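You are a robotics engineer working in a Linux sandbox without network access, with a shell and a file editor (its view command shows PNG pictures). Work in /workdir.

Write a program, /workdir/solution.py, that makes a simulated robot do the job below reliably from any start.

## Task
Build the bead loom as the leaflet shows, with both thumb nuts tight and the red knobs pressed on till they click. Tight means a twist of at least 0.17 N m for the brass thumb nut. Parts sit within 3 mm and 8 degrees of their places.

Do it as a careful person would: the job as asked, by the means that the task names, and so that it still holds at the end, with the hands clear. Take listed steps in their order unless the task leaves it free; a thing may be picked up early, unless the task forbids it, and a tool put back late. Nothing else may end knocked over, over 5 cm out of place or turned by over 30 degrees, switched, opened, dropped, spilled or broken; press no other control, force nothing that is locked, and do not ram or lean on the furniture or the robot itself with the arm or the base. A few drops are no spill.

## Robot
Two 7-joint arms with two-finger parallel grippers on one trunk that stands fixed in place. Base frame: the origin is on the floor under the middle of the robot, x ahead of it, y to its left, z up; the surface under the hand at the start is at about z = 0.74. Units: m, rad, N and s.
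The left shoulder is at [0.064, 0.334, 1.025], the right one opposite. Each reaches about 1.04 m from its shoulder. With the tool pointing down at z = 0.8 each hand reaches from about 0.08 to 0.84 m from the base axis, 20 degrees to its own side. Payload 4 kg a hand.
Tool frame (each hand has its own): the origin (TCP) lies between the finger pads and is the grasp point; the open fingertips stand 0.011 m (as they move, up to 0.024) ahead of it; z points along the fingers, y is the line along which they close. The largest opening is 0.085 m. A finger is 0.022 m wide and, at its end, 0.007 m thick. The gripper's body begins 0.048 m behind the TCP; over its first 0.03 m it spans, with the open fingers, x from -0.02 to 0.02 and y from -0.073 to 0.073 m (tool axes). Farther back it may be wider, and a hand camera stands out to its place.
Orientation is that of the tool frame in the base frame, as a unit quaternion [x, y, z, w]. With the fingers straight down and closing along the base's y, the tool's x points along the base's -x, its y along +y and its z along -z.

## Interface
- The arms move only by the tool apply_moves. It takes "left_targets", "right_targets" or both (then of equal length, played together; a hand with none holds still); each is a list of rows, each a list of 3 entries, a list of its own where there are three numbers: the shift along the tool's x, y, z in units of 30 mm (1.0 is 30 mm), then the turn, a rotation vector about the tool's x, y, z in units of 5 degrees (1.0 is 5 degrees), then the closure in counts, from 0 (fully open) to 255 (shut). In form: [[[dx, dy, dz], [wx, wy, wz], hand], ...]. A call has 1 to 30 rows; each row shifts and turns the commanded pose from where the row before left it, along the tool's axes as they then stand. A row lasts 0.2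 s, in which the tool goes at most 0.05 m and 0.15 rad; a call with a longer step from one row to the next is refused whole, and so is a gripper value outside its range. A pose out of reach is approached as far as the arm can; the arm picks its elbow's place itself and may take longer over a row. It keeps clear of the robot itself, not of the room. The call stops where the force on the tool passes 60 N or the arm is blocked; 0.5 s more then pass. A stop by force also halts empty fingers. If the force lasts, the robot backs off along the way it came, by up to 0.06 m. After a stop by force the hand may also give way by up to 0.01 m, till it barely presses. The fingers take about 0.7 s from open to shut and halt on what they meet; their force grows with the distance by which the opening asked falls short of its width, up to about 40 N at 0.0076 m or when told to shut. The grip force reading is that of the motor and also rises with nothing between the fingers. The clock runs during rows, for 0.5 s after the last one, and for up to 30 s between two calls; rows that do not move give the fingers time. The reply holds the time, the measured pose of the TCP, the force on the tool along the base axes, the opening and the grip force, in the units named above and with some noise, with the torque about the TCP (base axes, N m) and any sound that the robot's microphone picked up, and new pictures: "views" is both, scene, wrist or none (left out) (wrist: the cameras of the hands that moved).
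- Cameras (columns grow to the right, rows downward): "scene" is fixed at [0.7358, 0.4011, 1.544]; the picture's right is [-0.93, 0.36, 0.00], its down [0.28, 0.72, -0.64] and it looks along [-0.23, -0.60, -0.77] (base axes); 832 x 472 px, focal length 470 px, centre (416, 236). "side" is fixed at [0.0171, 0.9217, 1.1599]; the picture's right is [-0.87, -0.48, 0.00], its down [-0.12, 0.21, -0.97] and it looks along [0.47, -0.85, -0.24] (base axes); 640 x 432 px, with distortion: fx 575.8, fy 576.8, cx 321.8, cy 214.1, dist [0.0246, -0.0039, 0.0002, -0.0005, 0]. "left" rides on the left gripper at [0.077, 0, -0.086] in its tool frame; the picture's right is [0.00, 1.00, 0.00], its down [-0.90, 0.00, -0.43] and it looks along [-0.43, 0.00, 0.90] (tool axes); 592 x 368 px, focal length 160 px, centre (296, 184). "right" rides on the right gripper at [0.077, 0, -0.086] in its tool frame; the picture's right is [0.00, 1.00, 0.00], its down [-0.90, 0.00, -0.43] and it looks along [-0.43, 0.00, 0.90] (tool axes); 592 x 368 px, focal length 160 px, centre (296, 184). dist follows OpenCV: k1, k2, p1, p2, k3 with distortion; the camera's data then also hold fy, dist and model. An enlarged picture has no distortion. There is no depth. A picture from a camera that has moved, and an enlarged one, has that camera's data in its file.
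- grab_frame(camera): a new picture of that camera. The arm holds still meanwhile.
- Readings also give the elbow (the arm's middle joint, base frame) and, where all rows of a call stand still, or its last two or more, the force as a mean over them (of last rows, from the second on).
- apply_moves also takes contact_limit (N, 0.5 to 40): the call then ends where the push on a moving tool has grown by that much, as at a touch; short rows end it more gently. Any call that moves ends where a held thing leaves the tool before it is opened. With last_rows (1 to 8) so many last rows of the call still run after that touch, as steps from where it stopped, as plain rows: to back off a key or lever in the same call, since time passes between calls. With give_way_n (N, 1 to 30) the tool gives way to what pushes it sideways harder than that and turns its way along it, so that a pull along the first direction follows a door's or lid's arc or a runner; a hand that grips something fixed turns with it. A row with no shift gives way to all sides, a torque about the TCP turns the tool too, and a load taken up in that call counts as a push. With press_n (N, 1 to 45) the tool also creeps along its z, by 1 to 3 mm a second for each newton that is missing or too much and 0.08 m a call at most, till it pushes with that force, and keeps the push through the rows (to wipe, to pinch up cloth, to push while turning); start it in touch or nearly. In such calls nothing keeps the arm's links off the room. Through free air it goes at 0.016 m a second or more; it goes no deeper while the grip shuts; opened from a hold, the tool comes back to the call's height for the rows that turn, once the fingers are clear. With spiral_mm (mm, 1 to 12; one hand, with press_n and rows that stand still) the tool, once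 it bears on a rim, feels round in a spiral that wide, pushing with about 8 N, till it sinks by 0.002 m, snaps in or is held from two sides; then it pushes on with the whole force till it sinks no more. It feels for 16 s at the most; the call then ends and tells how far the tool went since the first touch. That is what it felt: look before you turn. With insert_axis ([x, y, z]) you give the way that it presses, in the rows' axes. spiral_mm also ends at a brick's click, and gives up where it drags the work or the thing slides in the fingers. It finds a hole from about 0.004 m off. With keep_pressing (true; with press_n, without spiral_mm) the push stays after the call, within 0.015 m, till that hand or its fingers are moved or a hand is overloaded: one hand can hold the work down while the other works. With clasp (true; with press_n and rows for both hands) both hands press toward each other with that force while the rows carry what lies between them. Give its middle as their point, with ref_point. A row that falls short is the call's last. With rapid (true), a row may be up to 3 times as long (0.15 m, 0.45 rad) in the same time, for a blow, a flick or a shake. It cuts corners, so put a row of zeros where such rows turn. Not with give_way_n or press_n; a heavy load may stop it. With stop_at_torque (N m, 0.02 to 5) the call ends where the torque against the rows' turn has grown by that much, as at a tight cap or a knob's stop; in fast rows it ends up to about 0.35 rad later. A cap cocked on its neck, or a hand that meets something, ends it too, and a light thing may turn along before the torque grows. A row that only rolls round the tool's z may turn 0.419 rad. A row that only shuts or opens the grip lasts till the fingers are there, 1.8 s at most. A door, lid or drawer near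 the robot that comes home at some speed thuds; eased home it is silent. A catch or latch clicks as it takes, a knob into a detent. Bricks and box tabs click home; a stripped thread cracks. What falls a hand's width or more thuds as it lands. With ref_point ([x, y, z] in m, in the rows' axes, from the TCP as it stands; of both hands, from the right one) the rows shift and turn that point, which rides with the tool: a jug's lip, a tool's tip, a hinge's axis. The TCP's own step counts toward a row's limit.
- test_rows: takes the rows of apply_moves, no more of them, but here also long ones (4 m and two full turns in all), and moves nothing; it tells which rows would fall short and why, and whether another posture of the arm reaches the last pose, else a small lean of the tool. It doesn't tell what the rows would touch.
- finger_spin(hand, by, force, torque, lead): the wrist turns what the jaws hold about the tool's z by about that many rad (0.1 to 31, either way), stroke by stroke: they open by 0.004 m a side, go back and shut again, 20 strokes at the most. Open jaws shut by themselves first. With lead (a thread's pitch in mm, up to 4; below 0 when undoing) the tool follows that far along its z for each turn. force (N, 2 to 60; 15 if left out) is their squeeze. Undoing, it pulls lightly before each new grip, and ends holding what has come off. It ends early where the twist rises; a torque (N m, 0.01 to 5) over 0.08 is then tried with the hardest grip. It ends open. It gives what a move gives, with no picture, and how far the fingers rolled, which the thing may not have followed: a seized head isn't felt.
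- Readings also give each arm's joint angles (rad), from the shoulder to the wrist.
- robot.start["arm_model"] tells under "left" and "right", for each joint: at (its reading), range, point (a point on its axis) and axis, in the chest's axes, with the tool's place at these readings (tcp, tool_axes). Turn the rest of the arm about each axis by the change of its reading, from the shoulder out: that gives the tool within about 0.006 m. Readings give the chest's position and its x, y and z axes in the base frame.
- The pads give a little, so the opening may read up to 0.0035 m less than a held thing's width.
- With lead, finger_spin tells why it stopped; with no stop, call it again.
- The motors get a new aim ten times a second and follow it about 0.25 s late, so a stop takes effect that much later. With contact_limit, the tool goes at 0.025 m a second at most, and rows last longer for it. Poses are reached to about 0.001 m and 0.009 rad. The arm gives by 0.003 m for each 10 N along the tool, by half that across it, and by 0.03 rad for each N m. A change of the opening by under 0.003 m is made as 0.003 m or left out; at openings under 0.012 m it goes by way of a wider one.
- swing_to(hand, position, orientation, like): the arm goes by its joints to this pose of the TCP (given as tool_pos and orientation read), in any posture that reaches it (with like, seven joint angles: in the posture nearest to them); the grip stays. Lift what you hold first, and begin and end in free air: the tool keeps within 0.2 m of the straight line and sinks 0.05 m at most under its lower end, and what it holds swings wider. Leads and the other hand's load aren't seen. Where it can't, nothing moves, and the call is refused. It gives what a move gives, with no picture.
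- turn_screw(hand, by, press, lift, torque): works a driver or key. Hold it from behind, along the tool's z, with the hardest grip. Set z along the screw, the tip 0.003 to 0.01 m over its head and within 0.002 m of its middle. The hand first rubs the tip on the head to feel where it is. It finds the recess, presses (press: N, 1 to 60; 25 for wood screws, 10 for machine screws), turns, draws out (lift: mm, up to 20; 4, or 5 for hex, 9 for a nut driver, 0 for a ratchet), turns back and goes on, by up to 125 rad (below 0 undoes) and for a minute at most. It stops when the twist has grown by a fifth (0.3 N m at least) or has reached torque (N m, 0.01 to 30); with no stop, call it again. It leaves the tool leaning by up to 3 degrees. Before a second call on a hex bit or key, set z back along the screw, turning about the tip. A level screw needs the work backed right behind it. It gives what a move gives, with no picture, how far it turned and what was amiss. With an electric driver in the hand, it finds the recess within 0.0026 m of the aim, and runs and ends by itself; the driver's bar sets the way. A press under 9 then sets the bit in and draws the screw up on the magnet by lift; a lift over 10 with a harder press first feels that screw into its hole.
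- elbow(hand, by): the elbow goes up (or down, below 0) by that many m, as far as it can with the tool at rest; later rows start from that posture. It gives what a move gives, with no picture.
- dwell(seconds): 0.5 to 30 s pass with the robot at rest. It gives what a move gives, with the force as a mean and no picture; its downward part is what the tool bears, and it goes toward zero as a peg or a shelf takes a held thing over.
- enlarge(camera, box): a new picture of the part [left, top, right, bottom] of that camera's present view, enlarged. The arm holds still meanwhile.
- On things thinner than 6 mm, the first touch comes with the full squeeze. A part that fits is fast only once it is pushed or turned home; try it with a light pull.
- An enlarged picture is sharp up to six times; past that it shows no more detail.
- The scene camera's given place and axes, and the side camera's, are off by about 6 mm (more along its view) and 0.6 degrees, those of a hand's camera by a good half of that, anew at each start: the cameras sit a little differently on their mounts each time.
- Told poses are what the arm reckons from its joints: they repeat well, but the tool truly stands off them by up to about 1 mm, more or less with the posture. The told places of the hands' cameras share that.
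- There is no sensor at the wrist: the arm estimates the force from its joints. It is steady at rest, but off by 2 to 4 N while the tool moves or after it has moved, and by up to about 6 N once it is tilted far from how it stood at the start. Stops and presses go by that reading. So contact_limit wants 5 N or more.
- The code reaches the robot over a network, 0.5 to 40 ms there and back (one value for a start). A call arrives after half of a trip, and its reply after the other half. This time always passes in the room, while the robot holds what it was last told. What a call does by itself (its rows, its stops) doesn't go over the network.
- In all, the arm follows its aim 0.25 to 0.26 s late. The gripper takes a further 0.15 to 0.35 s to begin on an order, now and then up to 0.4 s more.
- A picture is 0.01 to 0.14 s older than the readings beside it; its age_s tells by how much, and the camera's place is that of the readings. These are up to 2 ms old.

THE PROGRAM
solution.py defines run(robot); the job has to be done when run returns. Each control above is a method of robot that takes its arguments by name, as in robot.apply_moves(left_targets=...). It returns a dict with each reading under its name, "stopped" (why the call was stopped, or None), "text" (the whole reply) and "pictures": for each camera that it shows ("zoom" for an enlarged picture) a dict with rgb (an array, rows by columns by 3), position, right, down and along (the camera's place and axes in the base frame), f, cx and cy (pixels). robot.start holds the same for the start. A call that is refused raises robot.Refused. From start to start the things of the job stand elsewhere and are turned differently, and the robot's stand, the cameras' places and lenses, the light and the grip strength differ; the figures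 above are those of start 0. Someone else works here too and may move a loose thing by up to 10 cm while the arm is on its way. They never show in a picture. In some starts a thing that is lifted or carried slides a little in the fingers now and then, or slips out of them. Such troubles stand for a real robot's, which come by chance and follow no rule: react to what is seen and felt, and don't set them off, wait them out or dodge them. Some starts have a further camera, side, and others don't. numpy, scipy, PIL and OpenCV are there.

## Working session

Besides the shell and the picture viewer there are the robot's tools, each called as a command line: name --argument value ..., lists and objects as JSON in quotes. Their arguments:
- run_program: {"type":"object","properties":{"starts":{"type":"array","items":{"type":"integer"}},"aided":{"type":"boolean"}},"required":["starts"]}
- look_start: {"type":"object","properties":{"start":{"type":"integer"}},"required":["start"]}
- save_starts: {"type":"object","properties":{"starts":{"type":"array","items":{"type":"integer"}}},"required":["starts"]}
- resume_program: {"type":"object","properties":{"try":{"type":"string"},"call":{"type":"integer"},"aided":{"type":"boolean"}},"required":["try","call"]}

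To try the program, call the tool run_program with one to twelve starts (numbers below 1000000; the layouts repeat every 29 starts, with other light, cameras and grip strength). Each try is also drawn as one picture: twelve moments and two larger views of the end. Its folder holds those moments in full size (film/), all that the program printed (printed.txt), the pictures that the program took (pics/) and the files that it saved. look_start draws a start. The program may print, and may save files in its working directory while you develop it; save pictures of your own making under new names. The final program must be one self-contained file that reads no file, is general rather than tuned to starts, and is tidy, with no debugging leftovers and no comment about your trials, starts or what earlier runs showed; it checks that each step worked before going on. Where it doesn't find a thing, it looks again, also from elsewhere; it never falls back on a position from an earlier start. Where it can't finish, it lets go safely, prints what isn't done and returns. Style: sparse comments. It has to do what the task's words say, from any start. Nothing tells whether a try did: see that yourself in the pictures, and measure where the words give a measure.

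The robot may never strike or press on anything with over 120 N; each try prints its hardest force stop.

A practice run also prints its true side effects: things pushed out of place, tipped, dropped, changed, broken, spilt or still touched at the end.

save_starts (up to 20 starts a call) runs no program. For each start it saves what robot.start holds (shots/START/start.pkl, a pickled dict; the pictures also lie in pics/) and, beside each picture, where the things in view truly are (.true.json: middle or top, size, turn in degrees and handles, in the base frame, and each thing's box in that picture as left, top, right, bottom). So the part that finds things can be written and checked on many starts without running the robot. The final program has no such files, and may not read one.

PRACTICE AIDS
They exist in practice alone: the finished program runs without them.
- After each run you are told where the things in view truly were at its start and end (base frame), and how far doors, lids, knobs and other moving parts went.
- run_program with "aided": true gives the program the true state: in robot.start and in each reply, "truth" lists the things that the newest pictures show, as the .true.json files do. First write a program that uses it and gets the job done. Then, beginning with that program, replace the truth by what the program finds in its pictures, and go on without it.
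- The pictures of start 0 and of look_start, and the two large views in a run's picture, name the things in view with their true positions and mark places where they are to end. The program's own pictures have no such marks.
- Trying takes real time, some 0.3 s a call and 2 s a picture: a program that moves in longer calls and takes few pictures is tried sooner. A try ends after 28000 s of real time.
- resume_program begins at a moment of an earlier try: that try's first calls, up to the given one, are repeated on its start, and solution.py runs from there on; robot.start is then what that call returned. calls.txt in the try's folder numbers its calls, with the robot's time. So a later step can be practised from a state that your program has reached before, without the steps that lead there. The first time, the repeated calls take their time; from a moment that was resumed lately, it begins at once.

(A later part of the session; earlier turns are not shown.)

run_program --starts '[23]' --aided true

```text
start 23: the program ran to its end; ended at 208 s after 121 calls; force stops 0; side effects: loom comb1 is still touched; picture: runs/009_start23/film.png
truly, at the start (base frame, m): bolted loom side middle [0.448, -0.215, 0.801], turned -74.0 degrees; plain loom side middle [0.725, -0.202, 0.746], turned -88.0 degrees; oak spacer tube middle [0.708, 0.041, 0.8], turned -112.0 degrees; spring comb middle [0.654, 0.063, 0.8], turned -112.0 degrees; warp roller middle [0.601, 0.085, 0.812], turned -112.0 degrees; black ratchet disc middle [0.406, 0.05, 0.744], turned 25.0 degrees; oak spacer tube middle [0.673, -0.407, 0.8], turned -104.0 degrees; spring comb middle [0.616, -0.393, 0.8], turned -104.0 degrees; warp roller middle [0.56, -0.379, 0.812],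 turned -104.0 degrees; black ratchet disc middle [0.607, -0.298, 0.744], turned -56.0 degrees; brass thumb nut middle [0.559, -0.084, 0.745], turned -50.0 degrees; red roller knob middle [0.478, 0.031, 0.75], turned 179.0 degrees; brass thumb nut middle [0.655, -0.168, 0.745], turned -55.0 degrees; red roller knob middle [0.673, -0.473, 0.75], turned -56.0 degrees; oak parts rack middle [0.616, -0.393, 0.758], turned -104.0 degrees; gold barrel bead middle [0.554, -0.536, 0.749], turned -110.0 degrees
truly, at the end (base frame, m): bolted loom side middle [0.449, -0.215, 0.801], turned -74.0 degrees; plain loom side middle [0.725, -0.202, 0.746], turned -88.0 degrees; oak spacer tube middle [0.448, -0.254, 0.792], turned -116.0 degrees; spring comb middle [0.654, 0.063, 0.8], turned -112.0 degrees; warp roller middle [0.601, 0.085, 0.812], turned -112.0 degrees; black ratchet disc middle [0.406, 0.05, 0.744], turned 25.0 degrees; oak spacer tube middle [0.426, -0.181, 0.792], turned -107.0 degrees; spring comb middle [0.442, -0.14, 0.801], turned -47.0 degrees; warp roller middle [0.56, -0.379, 0.812], turned -103.0 degrees; black ratchet disc middle [0.607, -0.298, 0.744], turned -56.0 degrees; brass thumb nut middle [0.559, -0.084, 0.745], turned -50.0 degrees; red roller knob middle [0.478, 0.031, 0.75], turned 179.0 degrees; brass thumb nut middle [0.655, -0.168, 0.745], turned -55.0 degrees; red roller knob middle [0.673, -0.473, 0.75], turned -56.0 degrees; oak parts rack middle [0.654, 0.063, 0.758], turned -112.0 degrees; oak parts rack middle [0.616, -0.393, 0.758], turned -103.0 degrees
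", line 1054, in build
    self.put_on(kind, end)
    ~~~~~~~~~~~^^^^^^^^^^^
  File "solution.py", line 1114, in g
    r = f(self, *a, **k)
  File "solution.py", line 1043, in put_on
    self.slide_home(place)
    ~~~~~~~~~~~~~~~^^^^^^^
  File "solution.py", line 1114, in g
    r = f(self, *a, **k)
  File "solution.py", line 1030, in slide_home
    raise Trouble("stuck")
<run_path>.Trouble: stuck

real 189 s; ['121:slide_home:stuck']
```

```bash
cd /workdir && wc -l src/* dev/* && cat src/a_head.py src/b_shot.py src/c_survey.py
```

```text
   96 src/a_head.py
   59 src/b_shot.py
  148 src/c_survey.py
  186 src/d_fit.py
  153 src/e_arm.py
  102 src/f_parts.py
  315 src/g_job.py
  101 dev/harness.py
   47 dev/lib0.py
 1207 total
"""Builds the bead loom: spacers, combs, rollers, plain side, nuts, discs, knobs."""
import itertools

import cv2
import numpy as np
from scipy import ndimage
from scipy.spatial import cKDTree
from scipy.spatial.transform import Rotation

MM = 0.001
TABLE = 0.74
UP = np.array([0.0, 0.0, 1.0])


class Trouble(Exception):
    """A step did not work out."""


# ---------------------------------------------------------------- geometry

def frame(p=(0, 0, 0), R=None):
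    T = np.eye(4)
    T[:3, 3] = p
    if R is not None:
        T[:3, :3] = R
    return T


def turn(vector):
    return Rotation.from_rotvec(vector).as_matrix()


def turn_of(R):
    return Rotation.from_matrix(R).as_rotvec()


def flat(x, y, z, yaw=0.0):
    return frame((x, y, z), turn(UP * yaw))


def yaw_of(T):
    return np.arctan2(T[1, 0], T[0, 0])


def tilt_of(T):
    return np.arccos(np.clip(T[2, 2], -1, 1))


def carry(T, P):
    return np.asarray(P) @ T[:3, :3].T + T[:3, 3]


def shifted(T, by):
    return frame(T[:3, 3] + by, T[:3, :3])


def nudged(T, step):
    return T @ frame(step[:3], turn(step[3:]))


def wrap(angle):
    return (angle + np.pi) % (2 * np.pi) - np.pi


def unit(v):
    return v / (np.linalg.norm(v, axis=-1, keepdims=True) + 1e-12)


inv = np.linalg.inv
norm = np.linalg.norm


def fingertip(width):
    """How far the fingertips stand ahead of the TCP at this opening."""
    return np.sqrt(0.057 ** 2 - (width / 2 - 0.0058) ** 2) - 0.033


def hand_blocks(width):
    """The hand as tapered blocks in the tool frame, eight corners each."""
    tip, h = fingertip(width), width / 2

    def block(x, near, far):
        return np.array([(a, b, z) for y0, y1, z in (near, far) for a in x for b in (y0, y1)])

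    finger = [block((-0.011, 0.011), (h, h + 0.008, tip), (h, h + 0.015, tip - 0.012)),
              block((-0.011, 0.011), (h, h + 0.015, tip - 0.012), (h, h + 0.015, tip - 0.038)),
              block((-0.014, 0.014), (h + 0.006, h + 0.016, tip - 0.032), (h, h + 0.031, tip - 0.043)),
              block((-0.019, 0.019), (h, h + 0.031, tip - 0.041), (0.005, 0.064 + 0.1 * width, -0.09))]
    return finger + [b * (1, -1, 1) for b in finger] + [
        block((-0.017, 0.017), (-0.02, 0.02, -0.046), (-0.045, 0.045, -0.075)),
        block((-0.04, 0.04), (-0.04, 0.04, -0.092), (-0.048, 0.048, -0.26)),
        block((-0.062, -0.033), (-0.017, 0.017, -0.078), (-0.017, 0.017, -0.12)),
        block((0.06, 0.097), (-0.016, 0.016, -0.079), (-0.016, 0.016, -0.115)),
        block((0.03, 0.078), (-0.047, 0.047, -0.133), (-0.047, 0.047, -0.16))]


# ---------------------------------------------------------------- pictures

class Shot:
    """A hand camera's picture. The arm's mount correction applies to it at all times."""

    def __init__(self, picture, arm):
        self.rgb = np.asarray(picture["rgb"], np.float32)
        self.f = picture["f"]
        self.centre = np.array([picture["cx"], picture["cy"]]) - 0.5
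        axes = np.array([picture[k] for k in ("right", "down", "along")]).T
        self.told = frame(picture["position"], Rotation.from_matrix(axes).as_matrix())
        self.arm, self.tool, self.width = arm, arm.pose, arm.width
        self.size = np.array(self.rgb.shape[1::-1])
        self.smooth = cv2.GaussianBlur(self.rgb, (0, 0), 0.8)
        self.clear = self.past_fingers(1.0 * MM if arm.calibrated else 6 * MM)

    @property
    def pose(self):
        return self.told @ self.arm.mount

    @property
    def eye(self):
        return self.pose[:3, 3]

    def pixels(self, P):
        return P[..., :2] / np.maximum(P[..., 2:], 0.01) * self.f + self.centre

    def project(self, P):
        return self.pixels(carry(inv(self.pose), P))

    def on_level(self, uv, z):
        uv = (np.asarray(uv, float) - self.centre) / self.f
        ray = np.concatenate([uv, np.ones_like(uv[..., :1])], -1) @ self.pose[:3, :3].T
        return self.eye + ray * ((z - self.eye[2]) / ray[..., 2])[..., None]

    def level_map(self, z):
        """Homography from (x, y) on the level z to pixels."""
        K = np.array([[self.f, 0, self.centre[0]], [0, self.f, self.centre[1]], [0, 0, 1]])
        return K @ inv(self.pose)[:3] @ np.array([[1, 0, 0], [0, 1, 0], [0, 0, z], [0, 0, 1]])

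    def past_fingers(self, margin):
        clear = np.ones(self.rgb.shape[:2], np.uint8)
        for block in hand_blocks(self.width)[:9]:
            block = block + margin * np.sign(block - block.mean(0))
            corners = self.project(carry(self.tool, block))
            cv2.fillConvexPoly(clear, cv2.convexHull(corners.astype(np.int32)), 0)
        return clear

    def shows(self, uv, border=3):
        inside = ((uv > border) & (uv < self.size - 1 - border)).all(-1)
        at = np.clip(np.rint(uv), 0, self.size - 1).astype(int)
        return inside & (self.clear[at[..., 1], at[..., 0]] > 0)

    def colours(self, uv):
        at = [uv[..., 1], uv[..., 0]]
        return np.stack([ndimage.map_coordinates(self.smooth[..., k], at, order=1, mode="nearest")
                         for k in range(3)], -1)


def ramp(v, zero, one):
    return np.clip((v - zero) / (one - zero), 0, 1)


def likeness(rgb, white, material):
    """0 to 1: how much a colour looks like the material, given the table's colour."""
    c = np.log((rgb + 4) / (white + 4))
    warm, yellow, light = c[..., 0] - c[..., 1], c[..., 1] - c[..., 2], c[..., 0]
    tint = np.hypot(warm, yellow)
    if material == "table":
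        return ramp(tint, 0.13, 0.07) * ramp(light, -0.6, -0.35)
    if material == "black":
        return ramp(tint, 0.22, 0.12) * ramp(light, -0.35, -0.65)
    if material == "steel":
        return ramp(tint, 0.2, 0.1)
    if material == "red":
        return ramp(warm - yellow, 0.15, 0.4)
    brass = ramp(yellow - warm, 0.2, 0.36)
    if material == "brass":
        return brass
    wood = ramp(yellow, 0.08, 0.18) * ramp(warm - yellow, 0.15, 0.03) * ramp(warm, -0.02, 0.04) * (1 - brass)
    if material == "wood":
        return wood
    dark = ramp(warm - 0.2 * light, 0.22, 0.3)
    return wood * (dark if material == "oak" else 1 - dark)


# ---------------------------------------------------------------- the table from above

CELL = 2.5 * MM
CORNER = np.array([0.15, -0.9])
GRID = (380, 520)
GRID_MAP = np.array([[0, CELL, CORNER[0]], [CELL, 0, CORNER[1]], [0, 0, 1]])
GRID_XY = CORNER + CELL * np.stack(np.indices(GRID), -1)


def cell(P):
    ij = np.clip(np.rint((np.asarray(P)[..., :2] - CORNER) / CELL), 0, np.array(GRID) - 1).astype(int)
    return ij[..., 0], ij[..., 1]


def box_distance(xy, centre, yaw, length, width):
    local = (xy - centre[:2]) @ turn(UP * yaw)[:2, :2]
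    out = np.abs(local) - (length / 2, width / 2)
    return norm(np.maximum(out, 0), axis=-1) + np.minimum(out.max(-1), 0)


def table_colour(shot):
    spots = np.concatenate([GRID_XY[70:240:4, 60:420:4], np.full((43, 90, 1), TABLE)], -1)
    uv = shot.project(spots.reshape(-1, 3))
    uv = uv[shot.shows(uv)]
    return np.median(shot.colours(uv), 0) if len(uv) > 200 else shot.arm.white


def peaks(score, least, apart):
    score, found = score.copy(), []
    while score.max() > least and len(found) < 8:
        at = np.unravel_index(score.argmax(), score.shape)
        found.append((float(score[at]), at))
        score[norm(GRID_XY - GRID_XY[at], axis=-1) < apart] = -9
    return found


class Survey:
    """Wide pictures of the table, merged on a grid."""

    def __init__(self, shots):
        self.shots = shots
        self.whites = [table_colour(s) for s in shots]
        self.kept = {}

    def mosaic(self, material, height):
        if material not in self.kept:
            self.kept[material] = [np.dstack([likeness(s.smooth, w, material) * s.clear, s.clear]).astype(np.float32)
                                   for s, w in zip(self.shots, self.whites)]
        total = np.zeros(GRID + (2,))
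        for shot, layer in zip(self.shots, self.kept[material]):
            seen = cv2.warpPerspective(layer, shot.level_map(TABLE + height) @ GRID_MAP, GRID[::-1],
                                       flags=cv2.INTER_LINEAR | cv2.WARP_INVERSE_MAP)
            drop = shot.eye[2] - TABLE - height
            away = GRID_XY - shot.eye[:2]
            ahead = away @ shot.pose[:2, 2] - drop * shot.pose[2, 2] > 0.02
            total += seen * (ahead / (1 + (away ** 2).sum(-1) / drop ** 2) ** 3)[..., None]
        return (total[..., 0] / (total[..., 1] + 0.002)).astype(np.float32)

    @staticmethod
    def match(inside, around, distance):
        core, rim = distance < -1 * MM, (distance > 6 * MM) & (distance < 12 * MM)
        return (cv2.filter2D(inside, -1, (core / core.sum()).astype(np.float32))
                * cv2.filter2D(around, -1, (rim / rim.sum()).astype(np.float32)))

    def rounds(self, material, radius, height):
        """Round things with bare table about them: (score, pose), best first."""
        patch = CELL * (np.stack(np.indices((31, 31)), -1) - 15)
        score = self.match(self.mosaic(material, 0.7 * height), self.mosaic("table", 0.5 * height),
                           norm(patch, axis=-1) - radius)
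        return [(s, flat(*GRID_XY[at], TABLE)) for s, at in peaks(score, 0.15, 0.02)]

    def bars(self, material, length, width, height):
        """Oblong things: (score, pose), best first."""
        inside = self.mosaic(material, height)
        half = int((length / 2 + 0.02) / CELL)
        patch = CELL * (np.stack(np.indices((2 * half + 1,) * 2), -1) - half)
        yaws = np.arange(0, np.pi, 0.009 / length)
        scores = np.array([self.match(inside, 1 - inside, box_distance(patch, np.zeros(2), yaw, length, width))
                           for yaw in yaws])
        return [(s, flat(*GRID_XY[at], TABLE, yaws[scores[:, at[0], at[1]].argmax()]))
                for s, at in peaks(scores.max(0), 0.35, 0.06)]

    def heights(self):
        """Height of whatever stands on the table, by matching each picture with its neighbours."""
        top = min(s.eye[2] for s in self.shots)
        levels = top - 1 / np.linspace(1 / (top - TABLE + 0.02), 1 / (top - TABLE - 0.22), 80)
        grey = [np.log(s.smooth.mean(2) + 30) for s in self.shots]
        detail = [g - cv2.GaussianBlur(g, (0, 0), 3) for g in grey]
        clear = [cv2.erode(s.clear, np.ones((13, 13), np.uint8)) for s in self.shots]
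        detail = [d * c for d, c in zip(detail, clear)]
        clouds = []
        for i, shot in enumerate(self.shots):
            power = cv2.blur(detail[i] ** 2, (9, 9))
            on_table = shot.on_level(np.stack(np.indices(power.shape)[::-1], -1), TABLE)[..., 0] > 0.3
            at = np.nonzero((power > 0.012 ** 2) & (np.abs(detail[i]) > 0.015) & on_table)
            agree = []
            for z in levels:
                both = []
                for j in range(max(0, i - 2), min(len(self.shots), i + 3)):
                    if j != i:
                        other = cv2.warpPerspective(
                            detail[j], self.shots[j].level_map(z) @ inv(shot.level_map(z)), tuple(shot.size),
                            flags=cv2.INTER_LINEAR | cv2.WARP_INVERSE_MAP)
                        both.append(2 * cv2.blur(other * detail[i], (9, 9))[at]
                                    / (power[at] + cv2.blur(other ** 2, (9, 9))[at]))
                agree.append(np.sort(both, 0)[-2:].mean(0))
            agree = np.array(agree)
            best = agree.argmax(0)
            rival = np.where(np.abs(np.arange(len(levels))[:, None] - best) > 5, agree, -1).max(0)
            sure = (agree.max(0) > 0.72) & (agree.max(0) > rival + 0.1)
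            clouds.append(shot.on_level(np.stack(at[::-1], -1)[sure], levels[best[sure]]))
        heights = np.zeros(GRID, np.float32)
        trees = [cKDTree(cloud) for cloud in clouds]
        for cloud in clouds:
            cloud = cloud[cloud[:, 2] > TABLE + 0.008]
            support = sum(np.minimum(t.query_ball_point(cloud, 0.008, return_length=True), 3) for t in trees)
            cloud = cloud[support >= 8]
            np.maximum.at(heights, cell(cloud), cloud[:, 2] - TABLE)
        return heights
```

```bash
cd /workdir && cat src/d_fit.py src/e_arm.py
```

```text
# ---------------------------------------------------------------- shapes and edge fitting

class Body:
    """A part made of upright cylinders (x, y, r, z0, z1, material), slabs (length, width, z0, z1, material)
    and holes (x, y, r, z, material). Given in mm, with the origin under its middle."""

    def __init__(self, cylinders=(), slabs=(), holes=()):
        self.given = list(cylinders), list(slabs), list(holes)
        self.cylinders, self.slabs, self.holes = (
            [tuple(v * MM for v in item[:-1]) + item[-1:] for item in items] for items in self.given)

    def hides(self, eye, P):
        """Which points lie behind the body, seen from the eye."""
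        ray = P - eye
        ray[np.abs(ray) < 1e-9] = 1e-9
        hidden = np.zeros(len(P), bool)
        slack = 0.15 * MM

        def between(axis, low, high):
            return np.sort([(low + slack - eye[axis]) / ray[:, axis], (high - slack - eye[axis]) / ray[:, axis]], 0)

        for x, y, r, z0, z1, _ in self.cylinders:
            start = eye[:2] - (x, y)
            a, b = (ray[:, :2] ** 2).sum(1), ray[:, :2] @ start
            root = np.sqrt(np.maximum(b * b - a * (start @ start - (r - slack) ** 2), 0))
            enter, leave = between(2, z0, z1)
            hidden |= np.maximum(enter, (-b - root) / a).clip(0) < np.minimum(leave, (root - b) / a).clip(None, 1)
        for length, width, z0, z1, _ in self.slabs:
            spans = np.array([between(0, -length / 2, length / 2), between(1, -width / 2, width / 2),
                              between(2, z0, z1)])
            hidden |= spans[:, 0].max(0).clip(0) < spans[:, 1].min(0).clip(None, 1)
        return hidden

    def outline(self, eye):
        """Visible edge points with their tangents, the way out of the material, and the material."""
        edges = []

        def add(P, along, out, material):
            edges.append((P, np.broadcast_to(along, P.shape), np.broadcast_to(out, P.shape),
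                          np.full(len(P), material)))

        def spokes(r):
            angle = np.linspace(0, 2 * np.pi, int(24 + r / (0.25 * MM)), endpoint=False)
            return np.stack([np.cos(angle), np.sin(angle), 0 * angle], 1)

        for x, y, r, z0, z1, material in self.cylinders:
            out = spokes(r)
            P = out * r + (x, y, 0)
            facing = ((eye - P) * out).sum(1) > 0
            for z, keep in ((z1, facing != (eye[2] > z1)), (z0, facing != (eye[2] < z0))):
                add(P[keep] + UP * z, np.cross(UP, out[keep]), out[keep] + UP * np.sign(2 * z - z0 - z1), material)
            away = np.array([eye[0] - x, eye[1] - y, 0])
            if norm(away) > r:
                steep = norm(away) / norm(eye - (x, y, z1))
                heights = np.linspace(z0, z1, int((z1 - z0) * steep / (0.8 * MM)) + 2)[1:-1]
                for side in (-1, 1):
                    out = turn(UP * side * np.arccos(r / norm(away))) @ unit(away)
                    add(out * r + (x, y, 0) + heights[:, None] * UP, UP, out, material)
        for length, width, z0, z1, material in self.slabs:
            for out in np.array([(1.0, 0, 0), (-1, 0, 0), (0, 1, 0), (0, -1, 0)]):
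                reach, span = (length / 2, width / 2) if out[0] else (width / 2, length / 2)
                along = np.cross(UP, out)
                facing = eye @ out > reach
                steps = np.linspace(7 * MM - span, span - 7 * MM, 24 if out[0] else int(span / (1.5 * MM)))
                add(out * reach + UP * (z0 if facing else z1) + steps[:, None] * along, along,
                    out + UP * (-1 if facing else 1), material)
        for x, y, r, z, material in self.holes:
            out = spokes(r)
            add(out * r + (x, y, z), np.cross(UP, out), -out, material)
        P, along, out, material = (np.concatenate(column) for column in zip(*edges))
        seen = ~self.hides(eye, P)
        return P[seen], along[seen], out[seen], material[seen]


class Trace:
    """A body's outline at some pose in one shot. screens: (body, pose) of what may stand in front of it."""

    def __init__(self, shot, body, pose, screens=()):
        P, along, out, material = body.outline(carry(inv(pose), shot.eye))
        uv = shot.project(carry(pose, P))
        tangent = unit(shot.project(carry(pose, P + 1e-5 * along)) - uv)
        normal = tangent[:, ::-1] * (1, -1)
        normal *= np.sign(((shot.project(carry(pose, P + 1e-5 * out)) - uv) * normal).sum(1))[:, None]
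        seen = shot.shows(uv, 6)
        for screen, at in screens:
            seen &= ~screen.hides(carry(inv(at), shot.eye), carry(inv(at) @ pose, P))
        self.shot, self.P, self.uv = shot, P[seen], uv[seen]
        self.normal, self.material = normal[seen], material[seen]

    def fitting(self, colours):
        match = np.zeros(colours.shape[:-1])
        for material in set(self.material):
            own = self.material == material
            match[own] = likeness(colours[own], self.shot.arm.white, material)
        return match

    def rate(self, poses):
        """Summed edge evidence for each of the poses."""
        view = inv(self.shot.pose) @ poses
        uv = self.shot.pixels(np.einsum("kij,nj->nki", view[:, :3, :3], self.P) + view[:, :3, 3])
        inner, outer = (self.shot.smooth[at[..., 1], at[..., 0]] for at in (
            np.clip(np.rint(uv + side * 2.2 * self.normal[:, None]), 0, self.shot.size - 1).astype(int)
            for side in (-1, 1)))
        contrast = norm(inner - outer, axis=-1)
        return (contrast / (contrast + 20) * (0.3 + 0.7 * self.fitting(inner))).sum(0)

    def snap(self, reach):
        """Finds the picture's edge within reach pixels of each outline point."""
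        steps = np.arange(-reach - 2.5, reach + 2.51, 0.5)
        profile = self.shot.colours(self.uv[:, None] + steps[:, None] * self.normal[:, None])
        slope = norm(profile[:, 6:-2] - profile[:, 2:-6], axis=-1)
        left, mid, right = slope[:, :-2], slope[:, 1:-1], slope[:, 2:]
        steps = steps[5:-5]
        merit = (mid / (mid + 15) * (0.4 + 0.6 * self.fitting(profile[:, :-10]))
                 * (1 - 0.4 * (steps / reach) ** 2) * ((mid >= left) & (mid > right) & (mid > 4)))
        at = np.arange(len(merit)), merit.argmax(1)
        fine = 0.25 * (right[at] - left[at]) / np.maximum(2 * mid[at] - left[at] - right[at], 1e-3)
        self.edge = self.uv + (steps[at[1]] + fine.clip(-0.25, 0.25))[:, None] * self.normal
        self.weight = (merit[at] > 0) * mid[at] / (mid[at] + 8)
        return self

    def miss(self, pose):
        return ((self.shot.project(carry(pose, self.P)) - self.edge) * self.normal).sum(1)


def solve(miss, weight, x, spread, width):
    """Robust least squares; x is held to zero by the given spreads."""
    for _ in range(5):
        r = miss(x)
        J = np.stack([(miss(x + d) - r) / 1e-6 for d in 1e-6 * np.eye(len(x))], 1) * spread
        w = weight * np.maximum(1 - (r / width) ** 2, 0) ** 2
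        x = x - spread * np.linalg.solve(J.T @ (J * w[:, None]) + np.eye(len(x)), J.T @ (w * r) + x / spread)
    return x


def search(body, pose, shots, steps, screens=()):
    """The best of the poses that the steps (shift and turn, in the body's axes) lead to."""
    poses = np.tile(np.eye(4), (len(steps), 1, 1))
    poses[:, :3, 3], poses[:, :3, :3] = steps[:, :3], turn(steps[:, 3:])
    poses = pose @ poses
    traces = [Trace(shot, body, pose, screens) for shot in shots]
    score = np.concatenate([sum(t.rate(poses[i:i + 500]) for t in traces) for i in range(0, len(poses), 500)])
    return poses[score.argmax()]


def span(reach, pitch):
    return np.arange(-reach, reach + pitch / 2, pitch)


def sweep(x=(0,), y=(0,), z=(0,), roll=(0,), pitch=(0,), yaw=(0,)):
    """All combinations of these shifts (mm) and turns (mrad)."""
    return np.array(list(itertools.product(x, y, z, roll, pitch, yaw))) * MM


def fit(body, pose, shots, spread, screens=(), reaches=(6, 3, 2)):
    """Draws the body's outline onto the edges. Gives the pose, the share of the outline found, the traces."""
    x, spread = np.zeros(6), np.asarray(spread) * MM
    for reach in reaches:
        traces = [Trace(shot, body, nudged(pose, x), screens) for shot in shots]
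        traces = [t.snap(reach) for t in traces if len(t.P) > 8]
        if not traces:
            return pose, 0.0, []

        def miss(step):
            at = nudged(pose, step)
            return np.concatenate([t.miss(at) for t in traces])

        weight = np.concatenate([t.weight for t in traces])
        x = solve(miss, weight, x, spread, 1.2 * reach)
    return nudged(pose, x), float(np.mean((np.abs(miss(x)) < 1) * ramp(weight, 0.35, 0.55))), traces


def fit_mount(arm, pose, traces):
    """Finds where the camera truly sits on the hand, from one board seen from many sides."""
    def miss(x):
        arm.mount = nudged(np.eye(4), x[:6])
        at = nudged(pose, x[6:])
        return np.concatenate([t.miss(at) for t in traces])

    weight = np.concatenate([t.weight * (np.abs(t.miss(t.own)) < 1) for t in traces])
    x = np.zeros(12)
    for width in (200, 30, 8):
        x = solve(miss, 0.02 * weight, x, np.array([3, 3, 5, 6, 6, 6, 20, 20, 1, 0.3, 0.3, 50]) * MM, width)
    return nudged(pose, x[6:]), float(np.percentile(np.abs(miss(x))[weight > 0], 90))


# ---------------------------------------------------------------- arms

OPEN = 0.0852


class Slipped(Trouble):
    """What the hand held has left it."""


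def attitude(heading, lean=0.0, roll=0.0):
    """Fingers down with the camera toward heading; lean swings the fingers to the camera's side."""
    return turn(UP * heading) @ turn((roll, -lean, 0)) @ np.diag([1.0, -1, -1])


def tilt_and_heading(R):
    tilt = unit(np.cross(-UP, R[:3, 2])) * np.arccos(np.clip(-R[2, 2], -1, 1))
    return tilt, yaw_of(turn(-tilt) @ R[:3, :3])


class Arm:
    def __init__(self, robot, side):
        self.robot, self.side = robot, side
        model = robot.start["arm_model"][side]
        joints = np.array(model["point"]) + robot.start["chest position"]
        self.shoulder = np.append(joints[0, :2], joints[1, 2])
        self.reach = norm(joints[3] - joints[1]) + norm(joints[5] - joints[3]) - 0.016
        self.hand_length = norm(np.subtract(model["tcp"], model["point"][5]))
        self.roll_sign = np.sign(model["axis"][6][2])
        self.mount, self.calibrated, self.closure = np.eye(4), False, 0
        self.read(robot.start)
        self.aim = self.pose
        first = Shot(robot.start["pictures"][side], self)
        self.lens = first.f, first.centre, first.size
        self.camera = inv(self.pose) @ first.told
        self.white = np.full(3, 190.0)
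        self.white = table_colour(first)

    def read(self, reply):
        def own(name):
            return reply[f"{self.side}_{name}"]

        self.pose = frame(own("tool_pos"), Rotation.from_quat(own("orientation")).as_matrix())
        self.force, self.torque = np.array(own("wrist_force")), np.array(own("ft_torque"))
        self.width, self.roll = own("grip_width"), own("joint angles")[6]
        self.stopped, self.text = reply["stopped"], reply["text"]

    @property
    def at(self):
        return self.pose[:3, 3]

    def bearing(self, p):
        return np.arctan2(p[1] - self.shoulder[1], p[0] - self.shoulder[0])

    def stretch(self, T):
        return norm(T[:3, 3] - self.hand_length * T[:3, 2] - self.shoulder)

    def twist(self, T):
        return abs(wrap(tilt_and_heading(T)[1] - self.bearing(T[:3, 3])))

    def reaches(self, T):
        return 0.25 < self.stretch(T) < self.reach and self.twist(T) < 2.4

    def eased(self, T):
        """The pose, tipped as far as it takes to bring it into reach."""
        axis = unit(np.cross(T[:3, 3] - self.shoulder, UP))
        for angle in np.arange(0, 1, 0.01):
            tipped = frame(T[:3, 3], turn(axis * angle) @ T[:3, :3])
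            if self.stretch(tipped) < self.reach + 0.003:
                break
        return tipped

    def line(self, start, goal, step=0.04):
        """Poses along a straight way; the wrist turns the way round that its joint allows."""
        (tilt0, head0), (tilt1, head1) = tilt_and_heading(start), tilt_and_heading(goal)
        p0, p1 = start[:3, 3], goal[:3, 3]
        near = self.bearing(p0) + (self.roll_sign * self.roll if self.twist(start) > 2.0 else 0)
        head0, head1 = near + wrap(head0 - near), self.bearing(p1) + wrap(head1 - self.bearing(p1))
        count = int(max(norm(p1 - p0) / step, np.hypot(head1 - head0, norm(tilt1 - tilt0)) / 0.135)) + 1
        return [self.eased(frame(p0 + t * (p1 - p0),
                                 turn(tilt0 + t * (tilt1 - tilt0)) @ attitude(head0 + t * (head1 - head0))))
                for t in np.arange(1, count + 1) / count]

    def call(self, name, **arguments):
        self.read(getattr(self.robot, name)(**arguments))
        off = inv(self.aim) @ self.pose
        if self.stopped or "press_n" in arguments or norm(off[:3, 3]) > 0.006:
            self.aim = frame(self.at, self.aim[:3, :3])
        if norm(turn_of(off[:3, :3])) > 0.03:
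            self.aim = self.pose

    def follow(self, way, rest=0, **options):
        """Sends the poses as rows. False if something stopped the hand."""
        rows, aims, aim = [], [], self.aim
        for goal in way:
            gap = inv(aim) @ goal
            for left in range(int(max(norm(gap[:3, 3]) / 0.047, norm(turn_of(gap[:3, :3])) / 0.145)) + 1, 0, -1):
                gap = inv(aim) @ goal
                step = np.concatenate([(gap[:3, 3] / left).round(4), (turn_of(gap[:3, :3]) / left).round(3)])
                rows.append([(step[:3] / 0.03).tolist(), (np.degrees(step[3:]) / 5).tolist(), self.closure])
                aim = nudged(aim, step)
                aims.append(aim)
        rows += [[[0, 0, 0], [0, 0, 0], self.closure]] * rest
        aims += [aim] * rest
        for i in range(0, len(rows), 30):
            self.aim = aims[i:i + 30][-1]
            self.call("apply_moves", **{f"{self.side}_targets": rows[i:i + 30]}, **options)
            if self.stopped:
                return False
        return True

    def go(self, goal, step=0.04, rest=0, **options):
        return self.follow(self.line(self.aim, goal, step), rest, **options)

    def lift(self, by, step=0.02, rest=0, **options):
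        return self.go(shifted(self.aim, UP * by), step, rest, **options)

    def jaws(self, width):
        self.closure = int(np.clip(round(255 * (1 - width / OPEN)), 0, 255))
        self.follow([], 2)

    def settle(self, goal, points, within=0.3 * MM):
        """Brings points that ride with the tool to where goal puts them. The aim moves in coarse steps,
        so a few aims are tried and the best is kept."""
        tried, aim = [], goal
        for attempt in range(9):
            self.go(aim, 0.02, rest=1)
            miss = carry(goal, points) - carry(self.pose, points)
            worst = norm(miss[:, :2], axis=1).max()
            if worst < within * (1 + 0.1 * attempt):
                return
            tried.append((worst, self.aim))
            dither = 0.1 * MM * attempt * np.array([np.cos(2.4 * attempt), np.sin(2.4 * attempt), 0])
            swing = turn_of(goal[:3, :3] @ self.pose[:3, :3].T)
            aim = frame(aim[:3, 3] + 0.8 * miss.mean(0) * (1, 1, 0) + dither,
                        turn(0.6 * swing * (np.abs(swing) > 0.006)) @ aim[:3, :3])
        self.go(min(tried, key=lambda t: t[0])[1], rest=1)

    def glance(self):
        return Shot(self.robot.grab_frame(camera=self.side)["pictures"][self.side], self)

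    def look(self, points, margin=0.012):
        """An enlarged picture round the points."""
        f, centre, size = self.lens
        P = carry(inv(self.pose @ self.camera @ self.mount), np.reshape(points, (-1, 3)))
        scale = f / np.maximum(P[:, 2:], 0.03)
        low, high = (centre + ((P[:, :2] - margin) * scale).min(0), centre + ((P[:, :2] + margin) * scale).max(0))
        low, high = np.clip(low, 0, size), np.clip(high, 0, size)
        half = size / 2 * np.clip(((high - low) / size).max(), 1 / 6, 0.9)
        middle = np.clip((low + high) / 2, half, size - half)
        box = np.concatenate([middle - half, middle + half]).round(1).tolist()
        return Shot(self.robot.enlarge(camera=self.side, box=box)["pictures"]["zoom"], self)
```

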